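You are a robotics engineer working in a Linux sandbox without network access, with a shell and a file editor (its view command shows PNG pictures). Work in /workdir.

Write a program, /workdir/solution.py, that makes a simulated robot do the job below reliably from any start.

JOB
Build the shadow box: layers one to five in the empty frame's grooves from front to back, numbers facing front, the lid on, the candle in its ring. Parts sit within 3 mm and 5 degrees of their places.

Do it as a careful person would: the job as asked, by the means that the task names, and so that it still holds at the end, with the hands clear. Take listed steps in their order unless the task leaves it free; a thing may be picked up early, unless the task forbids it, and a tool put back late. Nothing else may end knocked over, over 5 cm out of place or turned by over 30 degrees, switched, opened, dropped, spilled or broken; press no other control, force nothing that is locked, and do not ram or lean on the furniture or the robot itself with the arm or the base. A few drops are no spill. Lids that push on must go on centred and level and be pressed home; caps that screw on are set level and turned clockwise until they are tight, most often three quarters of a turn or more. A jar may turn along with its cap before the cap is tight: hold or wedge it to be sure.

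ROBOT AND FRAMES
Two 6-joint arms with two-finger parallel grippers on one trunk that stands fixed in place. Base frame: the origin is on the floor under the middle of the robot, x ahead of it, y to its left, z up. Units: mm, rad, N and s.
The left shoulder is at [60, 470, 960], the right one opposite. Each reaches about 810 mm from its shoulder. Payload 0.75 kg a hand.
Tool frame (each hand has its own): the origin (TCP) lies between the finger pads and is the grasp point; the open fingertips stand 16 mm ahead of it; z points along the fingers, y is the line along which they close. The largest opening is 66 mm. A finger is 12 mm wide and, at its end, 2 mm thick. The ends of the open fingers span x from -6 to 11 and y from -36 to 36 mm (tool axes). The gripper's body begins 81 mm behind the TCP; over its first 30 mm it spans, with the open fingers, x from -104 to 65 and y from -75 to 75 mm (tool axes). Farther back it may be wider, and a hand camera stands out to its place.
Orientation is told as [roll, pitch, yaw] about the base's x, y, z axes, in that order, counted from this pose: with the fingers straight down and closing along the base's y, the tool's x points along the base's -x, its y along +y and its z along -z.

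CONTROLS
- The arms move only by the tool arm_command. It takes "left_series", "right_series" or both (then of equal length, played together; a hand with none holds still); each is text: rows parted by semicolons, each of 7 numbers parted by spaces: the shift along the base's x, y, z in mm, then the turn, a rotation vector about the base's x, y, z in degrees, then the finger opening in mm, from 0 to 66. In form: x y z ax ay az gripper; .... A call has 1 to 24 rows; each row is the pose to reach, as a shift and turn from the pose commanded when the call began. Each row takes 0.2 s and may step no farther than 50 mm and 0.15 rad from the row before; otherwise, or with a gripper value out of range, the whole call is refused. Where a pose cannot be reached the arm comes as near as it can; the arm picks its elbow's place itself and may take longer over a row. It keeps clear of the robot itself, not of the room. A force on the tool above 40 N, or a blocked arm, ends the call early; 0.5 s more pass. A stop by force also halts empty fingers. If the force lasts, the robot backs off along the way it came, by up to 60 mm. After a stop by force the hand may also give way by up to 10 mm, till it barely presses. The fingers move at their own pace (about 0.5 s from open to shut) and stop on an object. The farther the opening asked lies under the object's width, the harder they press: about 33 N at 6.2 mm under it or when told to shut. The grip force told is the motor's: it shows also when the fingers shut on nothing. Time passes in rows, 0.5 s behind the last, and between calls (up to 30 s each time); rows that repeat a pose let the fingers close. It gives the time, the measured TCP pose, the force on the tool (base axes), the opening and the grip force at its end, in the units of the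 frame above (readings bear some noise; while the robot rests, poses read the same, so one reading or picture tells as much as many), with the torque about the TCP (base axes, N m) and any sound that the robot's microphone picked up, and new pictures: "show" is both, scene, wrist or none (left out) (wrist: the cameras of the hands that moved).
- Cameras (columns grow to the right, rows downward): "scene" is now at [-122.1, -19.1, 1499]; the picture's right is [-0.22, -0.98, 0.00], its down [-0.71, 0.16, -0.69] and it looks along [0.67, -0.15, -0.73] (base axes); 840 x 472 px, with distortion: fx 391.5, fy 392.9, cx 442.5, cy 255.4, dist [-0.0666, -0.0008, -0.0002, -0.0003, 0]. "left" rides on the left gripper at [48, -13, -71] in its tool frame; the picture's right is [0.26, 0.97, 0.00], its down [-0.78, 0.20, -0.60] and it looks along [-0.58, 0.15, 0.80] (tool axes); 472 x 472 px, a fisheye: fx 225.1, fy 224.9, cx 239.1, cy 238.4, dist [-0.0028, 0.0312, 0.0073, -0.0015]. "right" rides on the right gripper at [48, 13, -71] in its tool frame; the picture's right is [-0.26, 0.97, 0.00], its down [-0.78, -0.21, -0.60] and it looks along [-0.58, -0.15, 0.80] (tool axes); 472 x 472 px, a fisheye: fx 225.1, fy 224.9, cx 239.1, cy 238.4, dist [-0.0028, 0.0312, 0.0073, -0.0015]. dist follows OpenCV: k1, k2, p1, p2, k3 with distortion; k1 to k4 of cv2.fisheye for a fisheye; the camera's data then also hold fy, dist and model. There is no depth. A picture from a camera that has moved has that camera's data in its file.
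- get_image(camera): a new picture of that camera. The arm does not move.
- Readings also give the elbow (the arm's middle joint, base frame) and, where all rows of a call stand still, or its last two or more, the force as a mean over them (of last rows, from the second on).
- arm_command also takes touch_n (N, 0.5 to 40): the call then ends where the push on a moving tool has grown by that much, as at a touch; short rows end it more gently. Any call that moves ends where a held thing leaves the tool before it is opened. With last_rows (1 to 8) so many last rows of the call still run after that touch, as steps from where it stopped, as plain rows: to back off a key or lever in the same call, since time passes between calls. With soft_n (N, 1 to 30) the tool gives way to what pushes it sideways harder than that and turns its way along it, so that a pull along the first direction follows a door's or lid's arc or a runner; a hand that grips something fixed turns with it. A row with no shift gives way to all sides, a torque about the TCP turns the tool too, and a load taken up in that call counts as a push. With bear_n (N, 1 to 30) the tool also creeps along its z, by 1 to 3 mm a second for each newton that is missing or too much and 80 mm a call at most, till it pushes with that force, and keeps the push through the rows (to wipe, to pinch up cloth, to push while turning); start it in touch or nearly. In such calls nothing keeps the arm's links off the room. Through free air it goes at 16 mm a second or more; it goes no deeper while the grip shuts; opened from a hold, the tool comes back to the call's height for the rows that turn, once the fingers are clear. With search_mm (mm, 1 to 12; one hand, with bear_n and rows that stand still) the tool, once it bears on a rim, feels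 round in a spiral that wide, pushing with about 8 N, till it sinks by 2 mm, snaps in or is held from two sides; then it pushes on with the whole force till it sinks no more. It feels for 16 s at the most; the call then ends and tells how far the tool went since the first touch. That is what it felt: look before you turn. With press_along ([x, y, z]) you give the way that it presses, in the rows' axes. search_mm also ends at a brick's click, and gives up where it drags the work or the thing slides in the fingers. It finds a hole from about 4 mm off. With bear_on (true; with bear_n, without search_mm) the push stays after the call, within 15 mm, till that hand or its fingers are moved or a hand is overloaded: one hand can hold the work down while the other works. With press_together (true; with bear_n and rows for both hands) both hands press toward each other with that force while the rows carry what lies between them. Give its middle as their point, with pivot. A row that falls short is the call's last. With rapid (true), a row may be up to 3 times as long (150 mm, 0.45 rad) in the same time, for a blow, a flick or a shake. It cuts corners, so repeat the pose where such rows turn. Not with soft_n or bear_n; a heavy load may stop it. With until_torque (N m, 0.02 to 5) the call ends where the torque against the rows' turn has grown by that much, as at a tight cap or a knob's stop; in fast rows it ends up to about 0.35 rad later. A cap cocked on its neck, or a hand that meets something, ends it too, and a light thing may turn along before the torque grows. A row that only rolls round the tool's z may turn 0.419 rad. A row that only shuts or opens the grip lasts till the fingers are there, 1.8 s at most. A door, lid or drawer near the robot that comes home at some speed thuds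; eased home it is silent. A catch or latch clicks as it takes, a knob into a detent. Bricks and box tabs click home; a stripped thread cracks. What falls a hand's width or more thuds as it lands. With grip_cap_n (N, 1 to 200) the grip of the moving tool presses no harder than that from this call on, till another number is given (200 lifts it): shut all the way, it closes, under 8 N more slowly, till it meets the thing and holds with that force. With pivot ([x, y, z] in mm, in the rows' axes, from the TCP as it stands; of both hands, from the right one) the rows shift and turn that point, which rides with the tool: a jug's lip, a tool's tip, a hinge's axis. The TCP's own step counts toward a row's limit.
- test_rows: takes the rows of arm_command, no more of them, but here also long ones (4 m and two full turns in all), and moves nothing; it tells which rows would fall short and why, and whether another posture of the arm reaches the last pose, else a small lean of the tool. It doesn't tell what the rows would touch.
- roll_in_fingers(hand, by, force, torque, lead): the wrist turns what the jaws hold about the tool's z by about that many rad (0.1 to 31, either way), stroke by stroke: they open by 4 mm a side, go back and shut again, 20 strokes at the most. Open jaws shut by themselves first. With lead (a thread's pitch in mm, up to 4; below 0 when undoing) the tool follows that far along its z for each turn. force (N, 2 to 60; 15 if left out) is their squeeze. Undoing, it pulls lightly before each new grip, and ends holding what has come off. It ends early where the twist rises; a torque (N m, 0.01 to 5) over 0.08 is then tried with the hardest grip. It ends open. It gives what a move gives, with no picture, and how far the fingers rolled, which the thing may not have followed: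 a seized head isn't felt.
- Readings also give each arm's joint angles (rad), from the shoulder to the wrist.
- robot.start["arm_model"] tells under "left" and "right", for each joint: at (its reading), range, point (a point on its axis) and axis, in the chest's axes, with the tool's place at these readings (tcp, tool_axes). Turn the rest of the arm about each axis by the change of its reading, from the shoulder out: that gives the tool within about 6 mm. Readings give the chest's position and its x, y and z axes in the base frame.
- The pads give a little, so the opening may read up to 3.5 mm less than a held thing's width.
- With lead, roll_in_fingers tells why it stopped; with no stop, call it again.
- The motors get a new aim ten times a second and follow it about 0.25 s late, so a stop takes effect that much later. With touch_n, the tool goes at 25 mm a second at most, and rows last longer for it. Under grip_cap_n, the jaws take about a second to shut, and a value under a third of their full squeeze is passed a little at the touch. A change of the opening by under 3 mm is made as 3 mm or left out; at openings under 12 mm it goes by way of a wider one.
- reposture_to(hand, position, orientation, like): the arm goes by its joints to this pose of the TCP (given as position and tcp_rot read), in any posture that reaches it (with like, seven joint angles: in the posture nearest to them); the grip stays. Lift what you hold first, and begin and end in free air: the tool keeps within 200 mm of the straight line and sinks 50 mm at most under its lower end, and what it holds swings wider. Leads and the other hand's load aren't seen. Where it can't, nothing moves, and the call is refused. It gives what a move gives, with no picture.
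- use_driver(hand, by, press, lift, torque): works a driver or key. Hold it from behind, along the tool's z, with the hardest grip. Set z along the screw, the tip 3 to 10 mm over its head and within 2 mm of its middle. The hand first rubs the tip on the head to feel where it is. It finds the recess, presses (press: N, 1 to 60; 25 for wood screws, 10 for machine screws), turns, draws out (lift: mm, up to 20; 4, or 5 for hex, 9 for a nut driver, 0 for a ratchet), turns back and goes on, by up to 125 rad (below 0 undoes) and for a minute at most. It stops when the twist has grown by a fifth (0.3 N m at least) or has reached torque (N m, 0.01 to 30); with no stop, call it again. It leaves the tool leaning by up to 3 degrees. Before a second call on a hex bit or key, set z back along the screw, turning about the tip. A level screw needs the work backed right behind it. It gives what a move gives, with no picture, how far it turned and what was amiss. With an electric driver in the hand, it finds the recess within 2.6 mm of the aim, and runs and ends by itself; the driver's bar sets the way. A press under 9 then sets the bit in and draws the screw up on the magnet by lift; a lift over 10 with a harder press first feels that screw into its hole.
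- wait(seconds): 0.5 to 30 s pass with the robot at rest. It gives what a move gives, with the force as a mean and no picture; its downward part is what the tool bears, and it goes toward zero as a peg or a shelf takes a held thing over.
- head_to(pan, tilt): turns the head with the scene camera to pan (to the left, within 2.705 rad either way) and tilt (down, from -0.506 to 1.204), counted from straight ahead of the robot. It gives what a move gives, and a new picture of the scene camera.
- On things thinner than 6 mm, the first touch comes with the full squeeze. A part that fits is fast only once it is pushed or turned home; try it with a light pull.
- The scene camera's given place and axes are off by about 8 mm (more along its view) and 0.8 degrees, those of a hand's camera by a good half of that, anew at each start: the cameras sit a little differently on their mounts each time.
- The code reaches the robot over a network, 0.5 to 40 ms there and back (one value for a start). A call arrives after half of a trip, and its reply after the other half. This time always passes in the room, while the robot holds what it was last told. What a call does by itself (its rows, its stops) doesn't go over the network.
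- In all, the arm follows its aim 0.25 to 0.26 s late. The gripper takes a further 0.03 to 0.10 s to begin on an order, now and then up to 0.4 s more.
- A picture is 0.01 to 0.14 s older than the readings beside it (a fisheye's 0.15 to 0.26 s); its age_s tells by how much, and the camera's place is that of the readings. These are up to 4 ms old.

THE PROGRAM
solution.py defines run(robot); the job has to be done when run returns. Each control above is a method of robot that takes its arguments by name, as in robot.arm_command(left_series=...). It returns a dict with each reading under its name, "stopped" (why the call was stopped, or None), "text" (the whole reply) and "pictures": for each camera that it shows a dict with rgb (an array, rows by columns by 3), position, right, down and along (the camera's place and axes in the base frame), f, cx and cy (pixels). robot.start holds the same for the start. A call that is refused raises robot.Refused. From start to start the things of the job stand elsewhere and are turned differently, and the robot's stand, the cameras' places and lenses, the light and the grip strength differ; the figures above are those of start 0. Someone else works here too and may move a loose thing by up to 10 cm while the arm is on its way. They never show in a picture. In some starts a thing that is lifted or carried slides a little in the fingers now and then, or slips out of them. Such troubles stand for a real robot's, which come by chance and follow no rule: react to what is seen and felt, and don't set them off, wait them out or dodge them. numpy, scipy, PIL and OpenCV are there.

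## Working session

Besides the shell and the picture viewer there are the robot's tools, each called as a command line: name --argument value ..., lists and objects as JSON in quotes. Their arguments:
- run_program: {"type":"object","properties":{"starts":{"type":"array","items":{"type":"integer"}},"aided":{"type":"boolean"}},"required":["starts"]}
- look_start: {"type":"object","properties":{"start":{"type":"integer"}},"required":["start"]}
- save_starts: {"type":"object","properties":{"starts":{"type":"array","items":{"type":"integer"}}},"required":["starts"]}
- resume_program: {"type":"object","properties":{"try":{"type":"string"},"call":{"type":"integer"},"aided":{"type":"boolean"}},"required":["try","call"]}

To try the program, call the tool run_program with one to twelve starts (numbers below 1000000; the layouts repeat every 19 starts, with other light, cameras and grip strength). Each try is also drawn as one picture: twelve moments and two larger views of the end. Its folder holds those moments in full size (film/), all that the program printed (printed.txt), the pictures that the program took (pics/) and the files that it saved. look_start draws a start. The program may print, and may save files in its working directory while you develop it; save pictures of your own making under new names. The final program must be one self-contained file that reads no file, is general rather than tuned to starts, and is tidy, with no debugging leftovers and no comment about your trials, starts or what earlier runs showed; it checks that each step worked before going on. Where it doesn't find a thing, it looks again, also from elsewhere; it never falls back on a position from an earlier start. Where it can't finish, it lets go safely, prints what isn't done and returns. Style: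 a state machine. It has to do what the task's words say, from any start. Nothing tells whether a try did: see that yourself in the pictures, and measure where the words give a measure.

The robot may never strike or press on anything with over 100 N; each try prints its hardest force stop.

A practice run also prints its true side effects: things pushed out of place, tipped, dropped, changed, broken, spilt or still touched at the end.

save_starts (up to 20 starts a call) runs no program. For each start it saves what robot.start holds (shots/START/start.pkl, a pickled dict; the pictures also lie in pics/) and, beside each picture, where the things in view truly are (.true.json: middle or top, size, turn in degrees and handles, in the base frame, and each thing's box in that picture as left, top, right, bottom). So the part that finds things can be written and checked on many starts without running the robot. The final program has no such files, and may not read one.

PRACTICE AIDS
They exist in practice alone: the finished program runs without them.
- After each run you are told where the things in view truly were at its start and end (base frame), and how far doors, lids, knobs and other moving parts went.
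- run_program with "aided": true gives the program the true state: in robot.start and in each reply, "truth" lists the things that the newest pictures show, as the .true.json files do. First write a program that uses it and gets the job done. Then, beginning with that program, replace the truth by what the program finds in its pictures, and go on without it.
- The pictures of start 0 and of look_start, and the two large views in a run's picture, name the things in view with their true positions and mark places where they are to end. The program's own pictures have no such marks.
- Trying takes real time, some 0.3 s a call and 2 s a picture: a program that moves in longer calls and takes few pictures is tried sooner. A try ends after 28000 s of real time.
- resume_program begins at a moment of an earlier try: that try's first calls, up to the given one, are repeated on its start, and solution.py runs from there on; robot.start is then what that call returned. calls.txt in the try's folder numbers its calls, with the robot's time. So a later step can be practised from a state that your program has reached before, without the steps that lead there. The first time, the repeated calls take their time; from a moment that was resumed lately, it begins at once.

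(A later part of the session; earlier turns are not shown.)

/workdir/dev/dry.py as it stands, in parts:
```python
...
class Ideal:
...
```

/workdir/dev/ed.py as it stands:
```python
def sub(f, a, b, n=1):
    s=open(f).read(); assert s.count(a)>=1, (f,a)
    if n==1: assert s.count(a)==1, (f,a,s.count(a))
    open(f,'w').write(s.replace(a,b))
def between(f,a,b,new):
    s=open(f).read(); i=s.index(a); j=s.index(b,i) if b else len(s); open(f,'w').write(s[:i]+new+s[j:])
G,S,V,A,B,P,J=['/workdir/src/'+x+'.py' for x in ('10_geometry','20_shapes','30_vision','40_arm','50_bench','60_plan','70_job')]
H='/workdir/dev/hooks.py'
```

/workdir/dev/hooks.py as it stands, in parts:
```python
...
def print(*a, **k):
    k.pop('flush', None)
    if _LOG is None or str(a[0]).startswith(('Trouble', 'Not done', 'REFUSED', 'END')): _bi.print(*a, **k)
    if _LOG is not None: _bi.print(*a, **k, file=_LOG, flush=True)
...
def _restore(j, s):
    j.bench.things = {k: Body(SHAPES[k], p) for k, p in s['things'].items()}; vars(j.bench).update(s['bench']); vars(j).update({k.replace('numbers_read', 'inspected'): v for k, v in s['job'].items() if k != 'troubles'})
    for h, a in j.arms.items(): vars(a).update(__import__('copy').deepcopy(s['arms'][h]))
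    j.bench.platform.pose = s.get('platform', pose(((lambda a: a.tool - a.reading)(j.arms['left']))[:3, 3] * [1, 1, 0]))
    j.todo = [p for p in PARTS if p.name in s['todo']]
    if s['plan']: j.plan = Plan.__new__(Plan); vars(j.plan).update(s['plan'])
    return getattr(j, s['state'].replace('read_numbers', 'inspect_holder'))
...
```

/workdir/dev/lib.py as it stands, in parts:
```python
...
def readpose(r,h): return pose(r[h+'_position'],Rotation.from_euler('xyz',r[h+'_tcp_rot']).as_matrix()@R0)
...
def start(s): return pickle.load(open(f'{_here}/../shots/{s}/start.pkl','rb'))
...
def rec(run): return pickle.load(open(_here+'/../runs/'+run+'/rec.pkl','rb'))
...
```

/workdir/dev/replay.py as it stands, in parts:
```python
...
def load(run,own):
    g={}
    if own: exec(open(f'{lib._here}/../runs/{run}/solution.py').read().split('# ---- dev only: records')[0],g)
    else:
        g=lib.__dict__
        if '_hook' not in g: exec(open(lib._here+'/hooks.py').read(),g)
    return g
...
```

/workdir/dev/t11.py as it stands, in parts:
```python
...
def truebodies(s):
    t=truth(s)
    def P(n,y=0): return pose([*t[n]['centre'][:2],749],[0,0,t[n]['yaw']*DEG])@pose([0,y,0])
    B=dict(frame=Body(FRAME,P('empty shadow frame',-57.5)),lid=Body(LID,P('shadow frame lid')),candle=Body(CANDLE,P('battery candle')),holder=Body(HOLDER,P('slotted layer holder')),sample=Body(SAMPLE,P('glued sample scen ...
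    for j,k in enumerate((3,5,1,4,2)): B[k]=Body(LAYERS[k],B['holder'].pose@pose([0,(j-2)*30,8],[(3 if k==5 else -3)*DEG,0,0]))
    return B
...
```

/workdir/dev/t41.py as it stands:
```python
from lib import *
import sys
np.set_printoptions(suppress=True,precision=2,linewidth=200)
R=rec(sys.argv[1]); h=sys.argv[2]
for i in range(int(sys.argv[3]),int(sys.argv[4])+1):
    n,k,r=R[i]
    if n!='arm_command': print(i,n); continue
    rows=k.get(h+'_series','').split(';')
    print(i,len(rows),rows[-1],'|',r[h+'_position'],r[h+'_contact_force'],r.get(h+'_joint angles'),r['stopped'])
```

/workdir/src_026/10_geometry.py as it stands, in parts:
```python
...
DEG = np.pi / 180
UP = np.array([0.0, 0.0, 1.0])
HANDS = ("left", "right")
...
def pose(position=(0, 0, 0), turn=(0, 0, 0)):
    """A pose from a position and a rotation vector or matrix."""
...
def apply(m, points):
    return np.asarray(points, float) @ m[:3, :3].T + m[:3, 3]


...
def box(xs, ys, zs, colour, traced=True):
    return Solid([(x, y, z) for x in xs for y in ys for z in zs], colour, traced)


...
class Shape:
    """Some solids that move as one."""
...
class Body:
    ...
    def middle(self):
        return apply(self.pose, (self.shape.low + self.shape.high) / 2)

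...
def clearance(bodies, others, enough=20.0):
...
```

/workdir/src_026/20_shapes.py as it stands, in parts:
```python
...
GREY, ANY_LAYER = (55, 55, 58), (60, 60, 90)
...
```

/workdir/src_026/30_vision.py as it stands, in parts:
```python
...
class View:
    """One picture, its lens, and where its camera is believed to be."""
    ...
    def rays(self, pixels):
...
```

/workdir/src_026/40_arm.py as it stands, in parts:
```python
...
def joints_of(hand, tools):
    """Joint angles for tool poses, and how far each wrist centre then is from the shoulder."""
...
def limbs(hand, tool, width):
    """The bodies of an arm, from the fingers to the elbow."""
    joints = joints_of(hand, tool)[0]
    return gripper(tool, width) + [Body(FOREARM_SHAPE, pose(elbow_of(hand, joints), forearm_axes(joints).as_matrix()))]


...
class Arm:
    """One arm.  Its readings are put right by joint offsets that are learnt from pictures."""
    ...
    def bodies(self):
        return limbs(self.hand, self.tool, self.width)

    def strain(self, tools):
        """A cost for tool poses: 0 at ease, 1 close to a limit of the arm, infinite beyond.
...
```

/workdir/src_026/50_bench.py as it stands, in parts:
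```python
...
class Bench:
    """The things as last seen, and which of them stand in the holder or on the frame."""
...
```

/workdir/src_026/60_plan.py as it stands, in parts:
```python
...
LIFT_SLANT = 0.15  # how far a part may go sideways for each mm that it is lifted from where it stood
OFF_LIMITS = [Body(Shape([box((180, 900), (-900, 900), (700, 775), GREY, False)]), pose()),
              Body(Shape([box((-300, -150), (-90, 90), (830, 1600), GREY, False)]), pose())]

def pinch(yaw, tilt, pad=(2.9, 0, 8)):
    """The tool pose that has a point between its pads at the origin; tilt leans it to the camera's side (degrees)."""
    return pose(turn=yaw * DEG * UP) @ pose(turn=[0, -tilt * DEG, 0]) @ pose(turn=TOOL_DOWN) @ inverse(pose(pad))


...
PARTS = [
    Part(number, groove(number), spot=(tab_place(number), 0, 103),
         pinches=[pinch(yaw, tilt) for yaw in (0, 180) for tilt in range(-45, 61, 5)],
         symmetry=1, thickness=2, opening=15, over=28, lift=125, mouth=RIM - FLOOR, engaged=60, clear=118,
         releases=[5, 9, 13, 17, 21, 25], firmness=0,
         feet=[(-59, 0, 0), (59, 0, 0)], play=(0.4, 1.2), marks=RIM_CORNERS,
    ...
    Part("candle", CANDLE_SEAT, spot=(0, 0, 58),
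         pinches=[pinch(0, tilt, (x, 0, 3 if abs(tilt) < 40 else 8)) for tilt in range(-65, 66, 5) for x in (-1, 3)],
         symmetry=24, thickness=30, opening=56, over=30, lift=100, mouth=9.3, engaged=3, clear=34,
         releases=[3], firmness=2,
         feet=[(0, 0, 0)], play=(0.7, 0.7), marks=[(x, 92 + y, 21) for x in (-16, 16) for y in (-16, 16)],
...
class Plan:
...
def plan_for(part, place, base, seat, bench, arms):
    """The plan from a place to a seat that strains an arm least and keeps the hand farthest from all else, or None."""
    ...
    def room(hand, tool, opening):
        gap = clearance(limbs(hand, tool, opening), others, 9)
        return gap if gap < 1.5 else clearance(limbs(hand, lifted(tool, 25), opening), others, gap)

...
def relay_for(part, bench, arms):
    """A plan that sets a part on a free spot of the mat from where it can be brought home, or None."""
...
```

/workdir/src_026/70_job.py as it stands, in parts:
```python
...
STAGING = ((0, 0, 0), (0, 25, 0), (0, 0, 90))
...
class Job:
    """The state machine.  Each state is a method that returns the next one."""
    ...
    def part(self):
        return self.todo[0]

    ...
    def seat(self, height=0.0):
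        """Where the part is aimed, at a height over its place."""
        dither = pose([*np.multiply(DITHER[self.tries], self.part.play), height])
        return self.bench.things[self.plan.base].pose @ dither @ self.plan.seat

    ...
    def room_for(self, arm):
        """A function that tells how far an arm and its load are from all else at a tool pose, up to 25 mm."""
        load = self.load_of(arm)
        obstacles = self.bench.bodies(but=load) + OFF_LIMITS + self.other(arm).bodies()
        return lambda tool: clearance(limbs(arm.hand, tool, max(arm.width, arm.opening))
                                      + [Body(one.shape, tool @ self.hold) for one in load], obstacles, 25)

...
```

run_program --starts '[304,307,308,309,310,311,312,313,315,317,320,322]'

```text
start 304: the program ran to its end; ended at 832 s after 331 calls; force stops 0; side effects: none; picture: runs/026_start304/film.png
truly, at the start (base frame, mm): empty shadow frame middle [440.0, -121.0, 802.0], turned -64.0 degrees; green scene layer middle [451.0, 65.0, 813.0], turned -90.0 degrees; red scene layer middle [511.0, 65.0, 813.0], turned -90.0 degrees; teal scene layer middle [391.0, 65.0, 813.0], turned -90.0 degrees; purple scene layer middle [481.0, 65.0, 813.0], turned -90.0 degrees; blue scene layer middle [415.0, 65.0, 813.0], turned -90.0 degrees; shadow frame lid middle [408.0, -297.0, 775.0], turned -90.0 degrees; battery candle middle [522.0, -295.0, 793.0], turned -176.0 degrees; slotted layer holder middle [448.0, 65.0, 760.0], turned -90.0 degrees; teal project mat middle [448.0, -160.0, 744.0], turned -90.0 degrees; card scrap middle [630.0, 100.0, 741.0], turned -170.0 degrees; glued sample scene middle [488.0, -472.0, 825.0], turned -90.0 degrees
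truly, at the end (base frame, mm): empty shadow frame middle [441.0, -122.0, 802.0], turned -63.0 degrees; green scene layer middle [402.0, -142.0, 817.0], turned -63.0 degrees; red scene layer middle [411.0, -137.0, 817.0], turned -63.0 degrees; teal scene layer middle [419.0, -133.0, 817.0], turned -63.0 degrees; purple scene layer middle [429.0, -128.0, 817.0], turned -63.0 degrees; shadow frame lid middle [419.0, -133.0, 874.0], turned 117.0 degrees; battery candle middle [471.0, -107.0, 805.0], turned 95.0 degrees; glued sample scene middle [488.0, -472.0, 825.0], turned -90.0 degrees
truly, parts that move: dies drawer slides from 0 (shut) to 304 (open) mm: 0 at the start, 0 to 0 on the way, 0 at the end
Trouble with the candle: the right arm stopped: it fell short
END 332 calls

start 307: the program ran to its end; ended at 794 s after 313 calls; force stops 0; side effects: none; picture: runs/026_start307/film.png
truly, at the start (base frame, mm): empty shadow frame middle [318.0, -117.0, 802.0], turned 133.0 degrees; green scene layer middle [351.0, 63.0, 813.0], turned -89.0 degrees; red scene layer middle [411.0, 63.0, 813.0], turned -89.0 degrees; teal scene layer middle [291.0, 62.0, 813.0], turned -89.0 degrees; purple scene layer middle [381.0, 63.0, 813.0], turned -89.0 degrees; blue scene layer middle [316.0, 62.0, 813.0], turned -89.0 degrees; shadow frame lid middle [312.0, -300.0, 775.0], turned -89.0 degrees; battery candle middle [405.0, -298.0, 793.0], turned -179.0 degrees; slotted layer holder middle [348.0, 63.0, 760.0], turned -89.0 degrees; card scrap middle [530.0, 100.0, 741.0], turned -170.0 degrees; glued sample scene middle [395.0, -474.0, 825.0], turned -89.0 degrees; teal project mat middle [351.0, -162.0, 744.0], turned -89.0 degrees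; card blank middle [560.0, 260.0, 741.0], turned -91.0 degrees; ink cube middle [640.0, 120.0, 755.0], turned -100.0 degrees; card blank middle [570.0, -100.0, 741.0], turned -86.0 degrees; rubber stamp middle [540.0, -340.0, 753.0], turned -84.0 degrees
truly, at the end (base frame, mm): empty shadow frame middle [318.0, -117.0, 802.0], turned 133.0 degrees; shadow frame lid middle [337.0, -100.0, 874.0], turned -47.0 degrees; battery candle middle [294.0, -140.0, 805.0], turned -32.0 degrees; glued sample scene middle [395.0, -474.0, 825.0], turned -89.0 degrees; envelope middle [560.0, -490.0, 741.0], turned -88.0 degrees; rubber stamp middle [540.0, -340.0, 753.0], turned -84.0 degrees; card blank middle [560.0, 420.0, 741.0], turned -88.0 degrees; card scrap middle [570.0, 590.0, 741.0], turned -80.0 degrees; teal project mat middle [351.0, -162.0, 744.0], turned -89.0 degrees
END 314 calls

start 308: the program ran to its end; ended at 943 s after 347 calls; force stops 0; side effects: none; picture: runs/026_start308/film.png
truly, at the start (base frame, mm): empty shadow frame middle [369.0, 41.0, 802.0], turned 99.0 degrees; green scene layer middle [401.0, 212.0, 813.0], turned -91.0 degrees; red scene layer middle [461.0, 211.0, 813.0], turned -91.0 degrees; teal scene layer middle [341.0, 212.0, 813.0], turned -91.0 degrees; purple scene layer middle [431.0, 211.0, 813.0], turned -91.0 degrees; blue scene layer middle [366.0, 212.0, 813.0], turned -91.0 degrees; shadow frame lid middle [354.0, -150.0, 775.0], turned -91.0 degrees; battery candle middle [455.0, -134.0, 793.0], turned 179.0 degrees; teal project mat middle [396.0, -13.0, 744.0], turned -91.0 degrees; glued sample scene middle [433.0, -326.0, 825.0], turned -91.0 degrees; slotted layer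 holder middle [398.0, 212.0, 760.0], turned -91.0 degrees; rubber stamp middle [590.0, -190.0, 753.0], turned -84.0 degrees; rubber stamp middle [650.0, -120.0, 753.0], turned -90.0 degrees; card scrap middle [580.0, 250.0, 741.0], turned -170.0 degrees; card blank middle [620.0, 50.0, 741.0], turned -86.0 degrees; envelope middle [610.0, -340.0, 741.0], turned -88.0 degrees
truly, at the end (base frame, mm): empty shadow frame middle [369.0, 41.0, 802.0], turned 99.0 degrees; shadow frame lid middle [394.0, 45.0, 874.0], turned -81.0 degrees; battery candle middle [335.0, 35.0, 805.0], turned -172.0 degrees; glued sample scene middle [433.0, -326.0, 825.0], turned -91.0 degrees; slotted layer holder middle [396.0, 212.0, 760.0], turned -90.0 degrees
END 348 calls

start 309: the program ran to its end; ended at 873 s after 343 calls; force stops 0; side effects: none; picture: runs/026_start309/film.png
truly, at the start (base frame, mm): empty shadow frame middle [342.0, 28.0, 802.0], turned 164.0 degrees; green scene layer middle [351.0, 215.0, 813.0], turned -90.0 degrees; red scene layer middle [411.0, 215.0, 813.0], turned -90.0 degrees; teal scene layer middle [291.0, 215.0, 813.0], turned -90.0 degrees; purple scene layer middle [381.0, 215.0, 813.0], turned -90.0 degrees; blue scene layer middle [316.0, 215.0, 813.0], turned -90.0 degrees; shadow frame lid middle [308.0, -147.0, 775.0], turned -90.0 degrees; battery candle middle [421.0, -131.0, 793.0], turned 1.0 degrees; teal project mat middle [348.0, -10.0, 744.0], turned -90.0 degrees; glued sample scene middle [388.0, -322.0, 825.0], turned -90.0 degrees; rubber stamp middle [540.0, -190.0, 753.0], turned -84.0 degrees; slotted layer holder middle [348.0, 215.0, 760.0], turned -90.0 degrees; card blank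 middle [570.0, 50.0, 741.0], turned -86.0 degrees; rubber stamp middle [600.0, -120.0, 753.0], turned -90.0 degrees; card scrap middle [530.0, 250.0, 741.0], turned -170.0 degrees; envelope middle [560.0, -340.0, 741.0], turned -88.0 degrees
truly, at the end (base frame, mm): empty shadow frame middle [342.0, 28.0, 802.0], turned 164.0 degrees; shadow frame lid middle [348.0, 51.0, 874.0], turned -16.0 degrees; battery candle middle [333.0, -4.0, 805.0], turned 110.0 degrees; glued sample scene middle [388.0, -322.0, 825.0], turned -90.0 degrees; slotted layer holder middle [348.0, 215.0, 760.0], turned -90.0 degrees; card blank middle [560.0, 410.0, 741.0], turned -91.0 degrees; card blank middle [560.0, 570.0, 741.0], turned -88.0 degrees; powdered card middle [570.0, -520.0, 741.0], turned -92.0 degrees
END 344 calls

start 310: the program ran to its end; ended at 816 s after 320 calls; force stops 0; side effects: none; picture: runs/026_start310/film.png
truly, at the start (base frame, mm): empty shadow frame middle [336.0, -134.0, 802.0], turned -89.0 degrees; green scene layer middle [344.0, 51.0, 813.0], turned -89.0 degrees; red scene layer middle [404.0, 52.0, 813.0], turned -89.0 degrees; teal scene layer middle [283.0, 50.0, 813.0], turned -89.0 degrees; purple scene layer middle [373.0, 52.0, 813.0], turned -89.0 degrees; blue scene layer middle [308.0, 51.0, 813.0], turned -89.0 degrees; shadow frame lid middle [307.0, -311.0, 775.0], turned -89.0 degrees; battery candle middle [406.0, -293.0, 793.0], turned -179.0 degrees; glued sample scene middle [390.0, -485.0, 825.0], turned -89.0 degrees; slotted layer holder middle [341.0, 51.0, 760.0], turned -89.0 degrees; rubber stamp middle [540.0, -340.0, 753.0], turned -84.0 degrees; teal project mat middle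 [344.0, -174.0, 744.0], turned -89.0 degrees; card scrap middle [530.0, 100.0, 741.0], turned -170.0 degrees; rubber stamp middle [600.0, -270.0, 753.0], turned -90.0 degrees; envelope middle [560.0, -490.0, 741.0], turned -88.0 degrees; card blank middle [570.0, -100.0, 741.0], turned -86.0 degrees
truly, at the end (base frame, mm): empty shadow frame middle [336.0, -134.0, 802.0], turned -89.0 degrees; green scene layer middle [292.0, -134.0, 817.0], turned -89.0 degrees; red scene layer middle [303.0, -134.0, 817.0], turned -89.0 degrees; teal scene layer middle [312.0, -133.0, 817.0], turned -89.0 degrees; shadow frame lid middle [311.0, -133.0, 874.0], turned -89.0 degrees; battery candle middle [370.0, -133.0, 805.0], turned -156.0 degrees; glued sample scene middle [390.0, -485.0, 825.0], turned -89.0 degrees; card blank middle [560.0, 420.0, 741.0], turned -88.0 degrees; envelope middle [560.0, -490.0, 741.0], turned -88.0 degrees; rubber stamp middle [540.0, -340.0, 753.0], turned -84.0 degrees; card scrap middle [570.0, 590.0, 741.0], turned -80.0 degrees
END 321 calls

start 311: the program ran to its end; ended at 889 s after 336 calls; force stops 0; side effects: none; picture: runs/026_start311/film.png
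truly, at the start (base frame, mm): empty shadow frame middle [388.0, -111.0, 802.0], turned -90.0 degrees; green scene layer middle [398.0, 74.0, 813.0], turned -90.0 degrees; red scene layer middle [458.0, 75.0, 813.0], turned -90.0 degrees; teal scene layer middle [338.0, 74.0, 813.0], turned -90.0 degrees; purple scene layer middle [428.0, 75.0, 813.0], turned -90.0 degrees; blue scene layer middle [363.0, 74.0, 813.0], turned -90.0 degrees; shadow frame lid middle [356.0, -288.0, 775.0], turned -90.0 degrees; battery candle middle [456.0, -270.0, 793.0], turned -180.0 degrees; slotted layer holder middle [395.0, 74.0, 760.0], turned -90.0 degrees; teal project mat middle [396.0, -151.0, 744.0], turned -90.0 degrees; card scrap middle [580.0, 100.0, 741.0], turned -170.0 degrees; card blank middle [610.0, 260.0, 741.0], turned -91.0 degrees; card blank middle [620.0, -100.0, 741.0], turned -86.0 degrees; ink cube middle [690.0, 120.0, 755.0], turned -100.0 degrees; glued sample scene middle [437.0, -462.0, 825.0], turned -90.0 degrees
truly, at the end (base frame, mm): empty shadow frame middle [389.0, -111.0, 802.0], turned -90.0 degrees; green scene layer middle [346.0, -112.0, 817.0], turned -90.0 degrees; red scene layer middle [356.0, -112.0, 817.0], turned -90.0 degrees; teal scene layer middle [365.0, -111.0, 817.0], turned -90.0 degrees; shadow frame lid middle [365.0, -111.0, 874.0], turned 91.0 degrees; battery candle middle [423.0, -111.0, 805.0], turned -157.0 degrees; glued sample scene middle [437.0, -462.0, 825.0], turned -90.0 degrees; card blank middle [610.0, 420.0, 741.0], turned -88.0 degrees; envelope middle [610.0, -490.0, 741.0], turned -88.0 degrees
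truly, parts that move: dies drawer slides from 0 (shut) to 304 (open) mm: 0 at the start, 0 to 0 on the way, 0 at the end
END 337 calls

start 312: the program ran to its end; ended at 860 s after 331 calls; force stops 0; side effects: none; picture: runs/026_start312/film.png
truly, at the start (base frame, mm): empty shadow frame middle [293.0, 65.0, 802.0], turned -89.0 degrees; green scene layer middle [301.0, 250.0, 813.0], turned -89.0 degrees; red scene layer middle [361.0, 251.0, 813.0], turned -89.0 degrees; teal scene layer middle [241.0, 250.0, 813.0], turned -89.0 degrees; purple scene layer middle [331.0, 251.0, 813.0], turned -89.0 degrees; blue scene layer middle [266.0, 250.0, 813.0], turned -89.0 degrees; shadow frame lid middle [262.0, -112.0, 775.0], turned -89.0 degrees; battery candle middle [362.0, -94.0, 793.0], turned -179.0 degrees; slotted layer holder middle [299.0, 250.0, 760.0], turned -89.0 degrees; card scrap middle [480.0, 250.0, 741.0], turned -170.0 degrees; teal project mat middle [301.0, 25.0, 744.0], turned -89.0 degrees; card blank middle [510.0, 410.0, 741.0], turned -91.0 degrees; ink cube middle [590.0, 270.0, 755.0], turned -100.0 degrees; glued sample scene middle [345.0, -286.0, 825.0], turned -89.0 degrees; card blank middle [510.0, 570.0, 741.0], turned -88.0 degrees; card blank middle [520.0, 50.0, 741.0], turned -86.0 degrees
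truly, at the end (base frame, mm): empty shadow frame middle [293.0, 65.0, 802.0], turned -89.0 degrees; green scene layer middle [249.0, 65.0, 817.0], turned -89.0 degrees; red scene layer middle [259.0, 65.0, 817.0], turned -89.0 degrees; teal scene layer middle [269.0, 65.0, 817.0], turned -89.0 degrees; shadow frame lid middle [269.0, 66.0, 874.0], turned -89.0 degrees; battery candle middle [327.0, 66.0, 805.0], turned 62.0 degrees; glued sample scene middle [345.0, -286.0, 825.0], turned -89.0 degrees; slotted layer holder middle [299.0, 250.0, 760.0], turned -89.0 degrees; powdered card middle [520.0, -520.0, 741.0], turned -92.0 degrees; card blank middle [510.0, 410.0, 741.0], turned -91.0 degrees; card blank middle [510.0, 570.0, 741.0], turned -88.0 degrees; envelope middle [510.0, -340.0, 741.0], turned -88.0 degrees; card base middle [520.0, -690.0, 741.0], turned -87.0 degrees; card scrap middle [480.0, 250.0, 741.0], turned -170.0 degrees
END 332 calls

start 313: the program ran to its end; ended at 867 s after 336 calls; force stops 0; side effects: none; picture: runs/026_start313/film.png
truly, at the start (base frame, mm): empty shadow frame middle [292.0, 136.0, 802.0], turned -90.0 degrees; green scene layer middle [301.0, 322.0, 813.0], turned -90.0 degrees; red scene layer middle [361.0, 322.0, 813.0], turned -90.0 degrees; teal scene layer middle [241.0, 321.0, 813.0], turned -90.0 degrees; purple scene layer middle [331.0, 322.0, 813.0], turned -90.0 degrees; blue scene layer middle [265.0, 321.0, 813.0], turned -90.0 degrees; shadow frame lid middle [261.0, -41.0, 775.0], turned -90.0 degrees; battery candle middle [361.0, -23.0, 793.0], turned -180.0 degrees; teal project mat middle [300.0, 97.0, 744.0], turned -90.0 degrees; glued sample scene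 middle [343.0, -215.0, 825.0], turned -90.0 degrees; slotted layer holder middle [298.0, 322.0, 760.0], turned -90.0 degrees; card blank middle [520.0, 100.0, 741.0], turned -86.0 degrees; rubber stamp middle [490.0, -140.0, 753.0], turned -84.0 degrees; card blank middle [510.0, 460.0, 741.0], turned -91.0 degrees; rubber stamp middle [550.0, -70.0, 753.0], turned -90.0 degrees; card scrap middle [480.0, 300.0, 741.0], turned -170.0 degrees
truly, at the end (base frame, mm): empty shadow frame middle [292.0, 136.0, 802.0], turned -90.0 degrees; green scene layer middle [248.0, 136.0, 817.0], turned -90.0 degrees; red scene layer middle [258.0, 135.0, 817.0], turned -89.0 degrees; teal scene layer middle [268.0, 137.0, 817.0], turned -90.0 degrees; shadow frame lid middle [267.0, 136.0, 874.0], turned -90.0 degrees; battery candle middle [326.0, 137.0, 805.0], turned 61.0 degrees; slotted layer holder middle [298.0, 322.0, 760.0], turned -90.0 degrees; glued sample scene middle [343.0, -215.0, 825.0], turned -90.0 degrees; powdered card middle [520.0, -470.0, 741.0], turned -92.0 degrees; card blank middle [510.0, 460.0, 741.0], turned -91.0 degrees; card blank middle [510.0, 620.0, 741.0], turned -88.0 degrees; card base middle [520.0, -640.0, 741.0], turned -87.0 degrees; card scrap middle [480.0, 300.0, 741.0], turned -170.0 degrees; envelope middle [510.0, -290.0, 741.0], turned -88.0 degrees
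END 337 calls

start 315: the program ran to its end; ended at 789 s after 310 calls; force stops 0; side effects: none; picture: runs/026_start315/film.png
truly, at the start (base frame, mm): empty shadow frame middle [294.0, -28.0, 802.0], turned -91.0 degrees; green scene layer middle [307.0, 157.0, 813.0], turned -91.0 degrees; red scene layer middle [367.0, 156.0, 813.0], turned -91.0 degrees; teal scene layer middle [247.0, 158.0, 813.0], turned -91.0 degrees; purple scene layer middle [337.0, 157.0, 813.0], turned -91.0 degrees; blue scene layer middle [271.0, 157.0, 813.0], turned -91.0 degrees; shadow frame lid middle [260.0, -205.0, 775.0], turned -91.0 degrees; battery candle middle [360.0, -189.0, 793.0], turned 179.0 degrees; slotted layer holder middle [304.0, 157.0, 760.0], turned -91.0 degrees; teal project mat middle [302.0, -68.0, 744.0], turned -91.0 degrees; card scrap middle [480.0, 200.0, 741.0], turned -170.0 degrees; rubber stamp middle [490.0, -240.0, 753.0], turned -84.0 degrees; glued sample scene middle [339.0, -380.0, 825.0], turned -91.0 degrees; card blank middle [520.0, 0.0, 741.0], turned -86.0 degrees; rubber stamp middle [550.0, -170.0, 753.0], turned -90.0 degrees; ink cube middle [590.0, 220.0, 755.0], turned -100.0 degrees
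truly, at the end (base frame, mm): empty shadow frame middle [294.0, -28.0, 802.0], turned -91.0 degrees; green scene layer middle [251.0, -28.0, 817.0], turned -91.0 degrees; red scene layer middle [261.0, -27.0, 817.0], turned -91.0 degrees; teal scene layer middle [271.0, -28.0, 817.0], turned -91.0 degrees; shadow frame lid middle [270.0, -27.0, 874.0], turned -90.0 degrees; battery candle middle [328.0, -28.0, 805.0], turned 49.0 degrees; glued sample scene middle [339.0, -380.0, 825.0], turned -91.0 degrees; card blank middle [510.0, 520.0, 741.0], turned -88.0 degrees; card blank middle [510.0, 360.0, 741.0], turned -91.0 degrees; envelope middle [510.0, -390.0, 741.0], turned -88.0 degrees; powdered card middle [520.0, -570.0, 741.0], turned -92.0 degrees; card scrap middle [520.0, 690.0, 741.0], turned -80.0 degrees; slotted layer holder middle [304.0, 157.0, 760.0], turned -91.0 degrees; rubber stamp middle [490.0, -240.0, 753.0], turned -84.0 degrees
END 311 calls

start 317: the program ran to its end; ended at 885 s after 338 calls; force stops 0; side effects: none; picture: runs/026_start317/film.png
truly, at the start (base frame, mm): empty shadow frame middle [385.0, -94.0, 802.0], turned -89.0 degrees; green scene layer middle [392.0, 91.0, 813.0], turned -89.0 degrees; red scene layer middle [452.0, 92.0, 813.0], turned -89.0 degrees; teal scene layer middle [332.0, 90.0, 813.0], turned -89.0 degrees; purple scene layer middle [422.0, 91.0, 813.0], turned -89.0 degrees; blue scene layer middle [357.0, 90.0, 813.0], turned -89.0 degrees; shadow frame lid middle [355.0, -272.0, 775.0], turned -89.0 degrees; battery candle middle [455.0, -253.0, 793.0], turned -179.0 degrees; slotted layer holder middle [389.0, 91.0, 760.0], turned -89.0 degrees; glued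 sample scene middle [439.0, -445.0, 825.0], turned -89.0 degrees; teal project mat middle [393.0, -134.0, 744.0], turned -89.0 degrees; card scrap middle [580.0, 150.0, 741.0], turned -170.0 degrees; rubber stamp middle [590.0, -290.0, 753.0], turned -84.0 degrees; rubber stamp middle [650.0, -220.0, 753.0], turned -90.0 degrees; card blank middle [620.0, -50.0, 741.0], turned -86.0 degrees; card blank middle [610.0, 310.0, 741.0], turned -91.0 degrees
truly, at the end (base frame, mm): empty shadow frame middle [385.0, -94.0, 802.0], turned -89.0 degrees; green scene layer middle [342.0, -95.0, 817.0], turned -89.0 degrees; red scene layer middle [351.0, -96.0, 817.0], turned -89.0 degrees; teal scene layer middle [362.0, -96.0, 817.0], turned -89.0 degrees; shadow frame lid middle [361.0, -95.0, 874.0], turned 91.0 degrees; battery candle middle [419.0, -94.0, 805.0], turned -159.0 degrees; glued sample scene middle [439.0, -445.0, 825.0], turned -89.0 degrees; card blank middle [610.0, 470.0, 741.0], turned -88.0 degrees
truly, parts that move: dies drawer slides from 0 (shut) to 304 (open) mm: 0 at the start, 0 to 0 on the way, 0 at the end
END 339 calls

start 320: the program ran to its end; ended at 941 s after 347 calls; force stops 0; side effects: none; picture: runs/026_start320/film.png
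truly, at the start (base frame, mm): empty shadow frame middle [341.0, 30.0, 802.0], turned -90.0 degrees; green scene layer middle [351.0, 215.0, 813.0], turned -90.0 degrees; red scene layer middle [411.0, 215.0, 813.0], turned -90.0 degrees; teal scene layer middle [291.0, 215.0, 813.0], turned -90.0 degrees; purple scene layer middle [381.0, 215.0, 813.0], turned -90.0 degrees; blue scene layer middle [315.0, 215.0, 813.0], turned -90.0 degrees; shadow frame lid middle [308.0, -147.0, 775.0], turned -90.0 degrees; battery candle middle [408.0, -130.0, 793.0], turned 180.0 degrees; teal project mat middle [348.0, -10.0, 744.0], turned -90.0 degrees; glued sample scene middle [388.0, -322.0, 825.0], turned -90.0 degrees; rubber stamp middle [540.0, -190.0, 753.0], turned -84.0 degrees; slotted layer holder middle [348.0, 215.0, 760.0], turned -90.0 degrees; card blank middle [570.0, 50.0, 741.0], turned -86.0 degrees; rubber stamp middle [600.0, -120.0, 753.0], turned -90.0 degrees; card scrap middle [530.0, 250.0, 741.0], turned -170.0 degrees
truly, at the end (base frame, mm): empty shadow frame middle [341.0, 30.0, 802.0], turned -90.0 degrees; green scene layer middle [297.0, 29.0, 817.0], turned -90.0 degrees; red scene layer middle [307.0, 31.0, 817.0], turned -90.0 degrees; teal scene layer middle [317.0, 29.0, 817.0], turned -90.0 degrees; shadow frame lid middle [316.0, 30.0, 874.0], turned 90.0 degrees; battery candle middle [375.0, 30.0, 805.0], turned -62.0 degrees; glued sample scene middle [388.0, -322.0, 825.0], turned -90.0 degrees; slotted layer holder middle [348.0, 215.0, 760.0], turned -90.0 degrees; powdered card middle [570.0, -520.0, 741.0], turned -92.0 degrees; card blank middle [560.0, 410.0, 741.0], turned -91.0 degrees; card blank middle [560.0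, 570.0, 741.0], turned -88.0 degrees; envelope middle [560.0, -340.0, 741.0], turned -88.0 degrees
truly, parts that move: eyelet press lever turns from 0 (shut) to 46 (open) degrees: -0 at the start, -0 to -0 on the way, -0 at the end
END 348 calls

start 322: the program ran to its end; ended at 838 s after 329 calls; force stops 0; side effects: none; picture: runs/026_start322/film.png
truly, at the start (base frame, mm): empty shadow frame middle [289.0, -102.0, 802.0], turned -171.0 degrees; green scene layer middle [302.0, 101.0, 813.0], turned -91.0 degrees; red scene layer middle [362.0, 100.0, 813.0], turned -91.0 degrees; teal scene layer middle [242.0, 101.0, 813.0], turned -91.0 degrees; purple scene layer middle [332.0, 100.0, 813.0], turned -91.0 degrees; blue scene layer middle [267.0, 101.0, 813.0], turned -91.0 degrees; shadow frame lid middle [255.0, -261.0, 775.0], turned -91.0 degrees; battery candle middle [371.0, -232.0, 793.0], turned 152.0 degrees; slotted layer holder middle [300.0, 101.0, 760.0], turned -91.0 degrees; teal project mat middle [297.0, -124.0, 744.0], turned -91.0 degrees; rubber stamp middle [490.0, -290.0, 753.0], turned -84.0 degrees; card scrap middle [480.0, 150.0, 741.0], turned -170.0 degrees; rubber stamp middle [550.0, -220.0, 753.0], turned -90.0 degrees; glued sample scene middle [334.0, -437.0, 825.0], turned -91.0 degrees; card blank middle [520.0, -50.0, 741.0], turned -86.0 degrees; ink cube middle [590.0, 170.0, 755.0], turned -100.0 degrees
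truly, at the end (base frame, mm): empty shadow frame middle [289.0, -102.0, 802.0], turned -171.0 degrees; green scene layer middle [281.0, -60.0, 817.0], turned -171.0 degrees; shadow frame lid middle [286.0, -77.0, 874.0], turned 9.0 degrees; battery candle middle [295.0, -136.0, 805.0], turned 87.0 degrees; glued sample scene middle [334.0, -437.0, 825.0], turned -91.0 degrees; card blank middle [510.0, 470.0, 741.0], turned -88.0 degrees; envelope middle [510.0, -440.0, 741.0], turned -88.0 degrees; powdered card middle [520.0, -620.0, 741.0], turned -92.0 degrees; card scrap middle [520.0, 640.0, 741.0], turned -80.0 degrees; rubber stamp middle [490.0, -290.0, 753.0], turned -84.0 degrees; card blank middle [510.0, 310.0, 741.0], turned -91.0 degrees
truly, parts that move: stamp platform lid turns from 0 (shut) to 168 (open) degrees: -0.8 at the start, -0.8 to -0.8 on the way, -0.8 at the end
END 330 calls
```

```bash
cd /workdir; cd dev && python sumup.py 026 | cut -c1-260; grep -B6 -A6 "Trouble" ../runs/026_start304/log.txt | cut -c1-150; C=$(grep -A1 Trouble ../runs/026_start304/log.txt | tail -1 | sed 's/^\[\([0-9]*\).*/\1/'); python t41.py 026_start304 right $((C-3)) $((C+2)) | cut -c1-200
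```

```text
304 332 calls moved:  minq 75 Fz 10.2 | the candle: the right arm stopped: it fell short
307 314 calls moved:  minq 77 Fz 10.0 | 
308 348 calls moved:  minq 70 Fz 9.6 | 
309 344 calls moved:  minq 43 Fz 8.4 | slide 2[82][-0.2, 0.2, -0.3, -0.4, 3.3] ; slide lid[278][4.3, 0.2, 7.7, 1.4, -0.3]
310 321 calls moved:  minq 76 Fz 11.7 | 
311 337 calls moved:  minq 78 Fz 10.3 | 
312 332 calls moved:  minq 0 Fz 8.8 | 
313 337 calls moved:  minq 78 Fz 10.8 | slide 4[172][-1.2, -0.1, 4.7, 0.2, -6.5]
315 311 calls moved:  minq 62 Fz 7.6 | 
317 339 calls moved:  minq 74 Fz 8.9 | slide 2[84][1.0, -0.0, 0.9, -0.1, -3.8] ; slide 3[139][-1.2, 0.1, 2.5, 0.0, 1.1] ; slide 4[185][-0.6, 0.1, 3.1, -0.2, -7.0]
320 348 calls moved:  minq 11 Fz 14.3 | 
322 330 calls moved:  minq 0 Fz 9.9 | 
      settle x1 right [-0.1 -1.2 -0.3] Fz 1.5
   reg mat 0.79 sample 0.57 candle 0.91 cam [-0.   0.1  0.2 -0.4 -0.   1. ]
   [292] tool-grip [ 0.  -1.5 -1. ] [-0.2  0.2  0.3]
   grip right 0.0 -> 28.5
[293 125s] lift candle
[294 125s] carry candle
Trouble with the candle: the right arm stopped: it fell short
[297 125s] back_off candle
[299 125s] begin candle
[299 125s] survey candle
   reg mat 0.92 sample 0.94 frame 0.93 holder 0.82 cam [  0.1   0.   -0.3  -2.7   3.3 -14.4]
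[300 126s] carry candle
[304 127s] post_watcher candle
294 12 0.670 1.334 115.236 1.004 -1.493 0.284 0.000 | [519.0, -299.0, 904.9] [0.7, 0.9, -2.6] [0.421, 0.541, 0.0, 1.312, -0.162, 1.314, 1.59] None
295 24 39.988 56.175 129.079 -6.004 -4.776 50.971 0.000 | [564.4, -242.2, 1048.0] [-2.5, -1.9, -1.8] [0.496, 0.625, 0.0, 0.703, -0.197, 1.623, 0.707] None
296 24 -25.324 58.336 -62.134 -13.102 16.633 83.586 0.000 | [539.2, -183.3, 985.5] [-5.9, -4.8, -2.2] [0.569, 0.925, 0.0, 0.337, -0.089, 1.894, -0.705] None
297 24 -37.943 50.288 -60.422 0.511 14.757 85.287 0.000 | [529.6, -171.2, 969.6] [-1.3, -0.9, 0.7] [0.59, 0.997, 0.0, 0.248, -0.072, 1.957, -1.047] None
298 24 -123.193 -285.290 114.264 2.582 -1.903 -63.361 0.000 | [408.4, -453.8, 1083.9] [5.2, 0.9, 2.0] [0.056, 0.0, 0.0, 1.492, -0.017, 1.7, -0.466] None
299 10 -138.420 -54.001 -45.346 1.217 -0.546 -28.965 0.000 | [267.3, -509.1, 1042.8] [3.4, 0.3, 1.8] [-0.192, -0.471, 0.0, 2.082, 0.007, 1.559, -0.206] None
```

```bash
cd /workdir/dev && cat > t48.py <<'E'
"""nearest approach of the hands to the clutter (true boxes from shots)"""
from lib import *
import sys
JOB=('shadow','scene','candle','holder','project mat')
worst={}
for d in sorted(sum((glob.glob(f'../runs/{r}_*') for r in sys.argv[1:]),[])):
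    n=int(d.split('start')[1]); R=rec(d.split('/')[-1]); things={}
    for c in ['scene','left','right']:
        for t in json.load(open(f'../shots/{n%19}/pics/000_{c}.true.json'))['things']:
            if 'centre' in t and 'size' in t and not any(k in t['name'] for k in JOB) and t['centre'][2]+t['size'][2]/2>770:
                s=np.array(t['size'])/2+.01; things[t['name'],tuple(t['centre'])]=Body(Shape([box(*[(-a,a) for a in s],GREY,False)]),pose(t['centre'],[0,0,t['yaw']*DEG]))
    last=R[0][2]
    for i,(name,k,r) in enumerate(R):
        if name!='arm_command' or isinstance(r,str): continue
        for h in HANDS:
            if h+'_series' in k:
                T=readpose(last,h)
                for x in np.array([x.split() for x in k[h+'_series'].split(';')],float)[::-3]:
                    L=limbs(h,pose(T[:3,3]+x[:3],(pose(turn=x[3:6]*DEG)@T)[:3,:3]),x[6])
                    for (nm,c),b in things.items():
                        g=clearance(L,[b],80)
                        if g<worst.get(nm,(80,))[0]: worst[nm]=(round(g),n,i,h,c)
        last=r
for k,v in sorted(worst.items(),key=lambda e:e[1]): print(k,v)
E
OMP_NUM_THREADS=1 timeout 550 python t48.py 026
```

```text
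(no output)
```

```bash
cd /workdir/dev && python - <<'E'
from lib import *
from dry import Ideal
exec(open('hooks.py').read().split("_snaps = []")[1].split("for _s in")[0])
import collections
C=collections.Counter()
for d in sorted(glob.glob('../runs/02[56]_*')):
    st=start(int(d.split('start')[1])%19)
    for s in pickle.load(open(d+'/snaps.pkl','rb')):
        if s['state']!='carry': continue
        j=Job(Ideal(st)); _restore(j,s); arm=j.worker; axes=j.bench.things['frame'].pose[:3,:3]
        goals=[pose(axes@sh)@j.seat(j.part.clear+20)@inverse(j.hold) for sh in STAGING]; room=j.room_for(arm)
        T=[(round(float(joints_of(arm.hand,pose(-arm.offsets[6:])@g)[1])),round(float(arm.strain(g)),2),round(room(g))) for g in goals]
        k=np.argmin([r+t[1]-min(t[2],20)/3 for r,t in enumerate(T)]); C[j.part.name,int(k)]+=1
        if T[k][0]>578: print(d[-3:],s['call'],j.part.name,k,T)
print(C)
t=json.load(open('../shots/0/pics/000_scene.true.json'))['things']; print([(x['name'],x.get('centre'),x.get('size')) for x in t if not any(k in x['name'] for k in ('shadow','scene','candle','holder','project mat'))])
E
```

```text
200 296 candle 1 [(568, 0.54, 7), (585, 1.0, 25), (592, 1.21, 23)]
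206 316 candle 1 [(572, 0.65, 7), (591, 1.21, 25), (589, 1.14, 23)]
209 297 candle 0 [(593, 1.28, 7), (617, inf, 25), (616, inf, 24)]
304 294 candle 0 [(594, 1.31, 7), (618, inf, 25), (617, inf, 24)]
304 300 candle 0 [(595, 1.32, 7), (619, inf, 25), (617, inf, 23)]
320 317 candle 0 [(592, 1.22, 7), (610, inf, 25), (611, inf, 24)]
Counter({(1, 0): 24, (2, 0): 24, (3, 0): 24, (4, 0): 24, (5, 0): 24, ('lid', 0): 24, ('candle', 1): 21, ('candle', 0): 6})
[]
```

View /workdir/runs/026_start320/film.png

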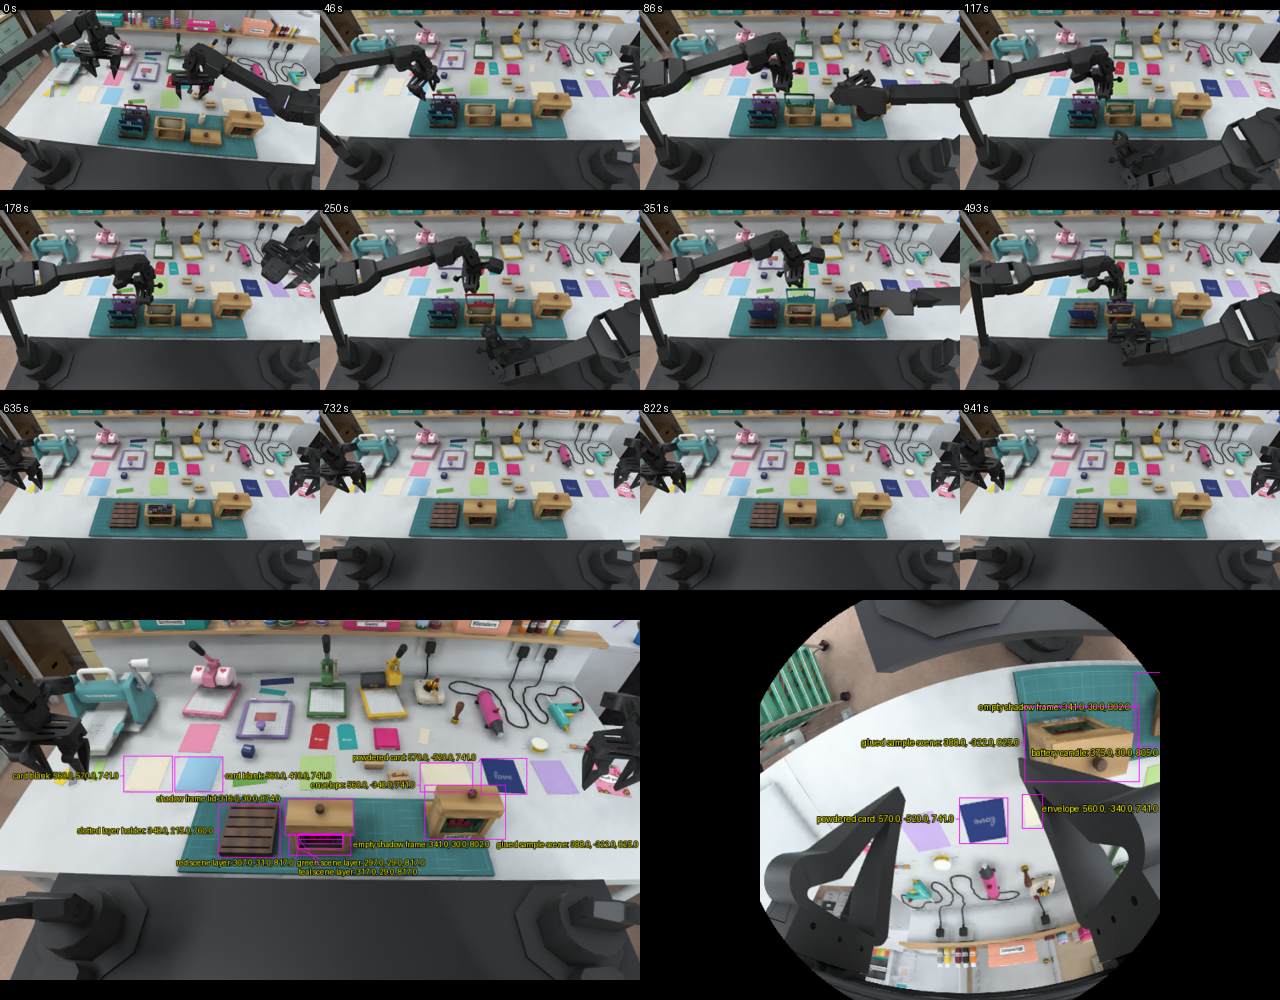

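```bash
cd /workdir/dev && cat > t49.py <<'E'
"""Monte Carlo for lid and candle plans, also when moved by up to 10 cm"""
from lib import *
from t11 import truebodies
from dry import Ideal
import sys
rng=np.random.default_rng(1); far=float(sys.argv[2])
for s in map(int,sys.argv[3:]):
    res={}
    for it in range(int(sys.argv[1])):
        T=truebodies(s); b=Bench(); b.things=T; r=Ideal(start(s)); arms={h:Arm(r,h) for h in HANDS}
        for a in arms.values(): a.offsets[6:]=rng.normal(0,1,3)*[7,4,3]
        for part in PARTS:
            B=T[part.name]
            if not part.flat:
                p0=B.pose
                for _ in range(100*(far>0)):
                    a=rng.uniform(0,7); d=rng.uniform(30,far); B.pose=pose([d*np.cos(a),d*np.sin(a),0])@p0@pose(turn=rng.normal(0,.2)*UP)
                    if clearance([B],b.bodies(but=[B,T['mat']]),10)>=10 and np.all(np.abs(apply(inverse(T['mat'].pose),B.middle)[:2])<[370,100]): break
                    B.pose=p0
                k='ok' if plan_for(part,B.pose,'frame',part.seat,b,arms) else 'relay' if relay_for(part,b,arms) else 'NONE'
                if k!='ok': res[part.name,k]=res.get((part.name,k),0)+1
                if k=='NONE': print('   ',s,part.name,B.middle.round(),{h:a.offsets[6:].round() for h,a in arms.items()})
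            B.pose=T['frame'].pose@part.seat
    print(s,res,flush=True)
E
export OMP_NUM_THREADS=1; (timeout 560 python t49.py 12 0 0 10 > /tmp/a.txt & timeout 560 python t49.py 12 0 16 > /tmp/b.txt; wait); cat /tmp/a.txt /tmp/b.txt
```

```text
    0 candle [ 522. -295.  793.] {'left': array([2., 3., 1.]), 'right': array([-9.,  4.,  1.])}
    0 candle [ 522. -295.  793.] {'left': array([ 6., -4.,  3.]), 'right': array([-0., -5., -1.])}
    0 candle [ 522. -295.  793.] {'left': array([ 0.,  1., -3.]), 'right': array([-8.,  1., -1.])}
0 {('candle', 'NONE'): 3}
10 {}
16 {('candle', 'relay'): 12}
```

```bash
cd /workdir/dev && python - <<'E'
from lib import *
from t11 import truebodies
out=[]
for d in sorted(glob.glob('../runs/02[56]_*')):
    n=int(d.split('start')[1]); R=rec(d.split('/')[-1]); mat=truebodies(n%19)['mat'].pose[:3,3]; last=R[0][2]; best=(0,)
    for i,(name,k,r) in enumerate(R):
        if name!='arm_command' or isinstance(r,str): continue
        for h in HANDS:
            if h+'_series' in k:
                T=readpose(last,h)
                for x in np.array([x.split() for x in k[h+'_series'].split(';')],float)[::-3]:
                    P=np.vstack([apply(b.pose,s.corners) for b in limbs(h,pose(T[:3,3]+x[:3],(pose(turn=x[3:6]*DEG)@T)[:3,:3]),x[6]) for s in b.shape.solids])
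                    p=P[P[:,0].argmax()]-mat; best=max(best,(*p.round().astype(int).tolist(),n,i,h))
        last=r
    out.append(best)
print(sorted(out)[::-1][:8])
R=rec('026_start320'); v=View([r for n,k,r in R if n=='head_to'][-1]['pictures']['scene']); mat=truebodies(16)['mat'].pose[:3,3]
for nm,px in dict(diecut=(100,752),pink=(212,715),green=(327,712),yellow=(385,715)).items():
    ray=v.rays(np.array([px[0],px[1]-620])*840/640); print(nm,(v.pose[:3,3]+ray*(740-v.pose[2,3])/ray[2]-mat).round())
E
```

```text
[(366, -317, 325, 320, 320, 'right'), (326, -278, 300, 313, 313, 'right'), (316, -315, 193, 312, 307, 'right'), (310, 351, 262, 210, 304, 'left'), (310, -149, 262, 201, 21, 'right'), (299, -151, 261, 315, 21, 'right'), (292, 327, 318, 208, 365, 'left'), (290, 313, 299, 322, 306, 'left')]
diecut [317. 808.  -9.]
pink [498. 461.  -9.]
green [509.  45.  -9.]
yellow [ 493. -163.   -9.]
```

```bash
cd /workdir/dev && python - <<'E'
from ed import *
sub(P,'''         pinches=[pinch(0, tilt, (x, 0, 3 if abs(tilt) < 40 else 8)) for tilt in range(-65, 66, 5) for x in (-1, 3)],
''','''         pinches=[pinch(0, tilt, (x, 0, 3 if abs(tilt) < 40 else 8)) for tilt in range(-65, 66, 5) for x in (-1, 3)]
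         + [pinch(0, 5, (-3, 0, 3))],  # the most upright one that keeps the fingers off the lid
''')
between(P,'OFF_LIMITS = [','\n\ndef pinch','''OFF_LIMITS = [Body(Shape([box(*sides, GREY, False)]), pose()) for sides in (
    ((180, 900), (-900, 900), (700, 775)),  # the bench and the flat things on it
    ((760, 900), (-900, 900), (700, 1300)),  # the tools at its back
    ((-300, -150), (-90, 90), (830, 1600)))]  # the head's post
''')
E
export OMP_NUM_THREADS=1; (timeout 570 python t49.py 30 0 0 > /tmp/a.txt & timeout 570 python dry.py 0 1 7 10 11 13 16 8 9 > /tmp/b.txt; wait); cat /tmp/a.txt; cat /tmp/b.txt | sed 's/ 1:.*lid/ lid/' | cut -c1-200
```

```text
0 {}
0 yaw -64 ok 28s rows 2259 lid:r-0/0(0s) [az-136 el33 d243] candle:r5/3(9s) [az-136 el33 d295]
1 yaw -90 ok 22s rows 2063 lid:r-0/0(0s) [az-130 el33 d243] candle:r15/3(3s) [az-130 el33 d295]
7 yaw -90 ok 22s rows 2446 lid:r-0/0(0s) [az-40 el33 d243] candle:r15/3(5s) [az-110 el34 d245]
10 yaw -89 ok 26s rows 2361 lid:r-0/0(0s) [az-131 el33 d243] candle:r15/3(6s) [az-131 el33 d295]
11 yaw -91 ok 26s rows 2169 lid:r-0/0(0s) [az-119 el33 d203] candle:r15/3(5s) [az-139 el33 d295]
13 yaw -89 ok 21s rows 2442 lid:r-0/0(0s) [az-41 el33 d243] candle:r10/3(6s) [az-111 el34 d245]
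16 yaw -90 ok 58s rows 2531 lid:r20/0(1s) [az-120 el33 d203] candle:r5/0(22s) candle:l40/3(12s) [az110 el24 d293]
8 yaw -89 ok 35s rows 2264 lid:r20/0(1s) [az-131 el24 d202] candle:l20/3(6s) [az109 el24 d293]
9 yaw -90 ok 38s rows 2345 lid:l10/0(1s) [az40 el33 d243] candle:l15/3(6s) [az140 el33 d295]
```

```bash
cd /workdir/dev && export OMP_NUM_THREADS=1; (python t49.py 6 100 0 1 2 3 4 5 6 7 8 9 > /tmp/a.txt & python t49.py 6 100 10 11 12 13 14 15 16 17 18 > /tmp/b.txt; wait); cat /tmp/a.txt /tmp/b.txt | grep -v "{}$"
```

```text
    0 candle [ 469. -328.  793.] {'left': array([-2.,  5.,  3.]), 'right': array([-19.,  -8.,  -1.])}
0 {('candle', 'NONE'): 1}
    8 lid [ 205. -194.  776.] {'left': array([ 0., -0.,  2.]), 'right': array([ 4., -2., -2.])}
    8 lid [ 215. -193.  776.] {'left': array([4., 2., 4.]), 'right': array([15., 11.,  4.])}
8 {('lid', 'NONE'): 2}
    9 lid [ 234. -132.  776.] {'left': array([-6., -1.,  4.]), 'right': array([-7., -1., -1.])}
9 {('lid', 'NONE'): 1}
    12 lid [ 209. -261.  776.] {'left': array([ 8., -4., -7.]), 'right': array([ 5., -5., -1.])}
12 {('lid', 'NONE'): 1}
16 {('candle', 'relay'): 6}
```

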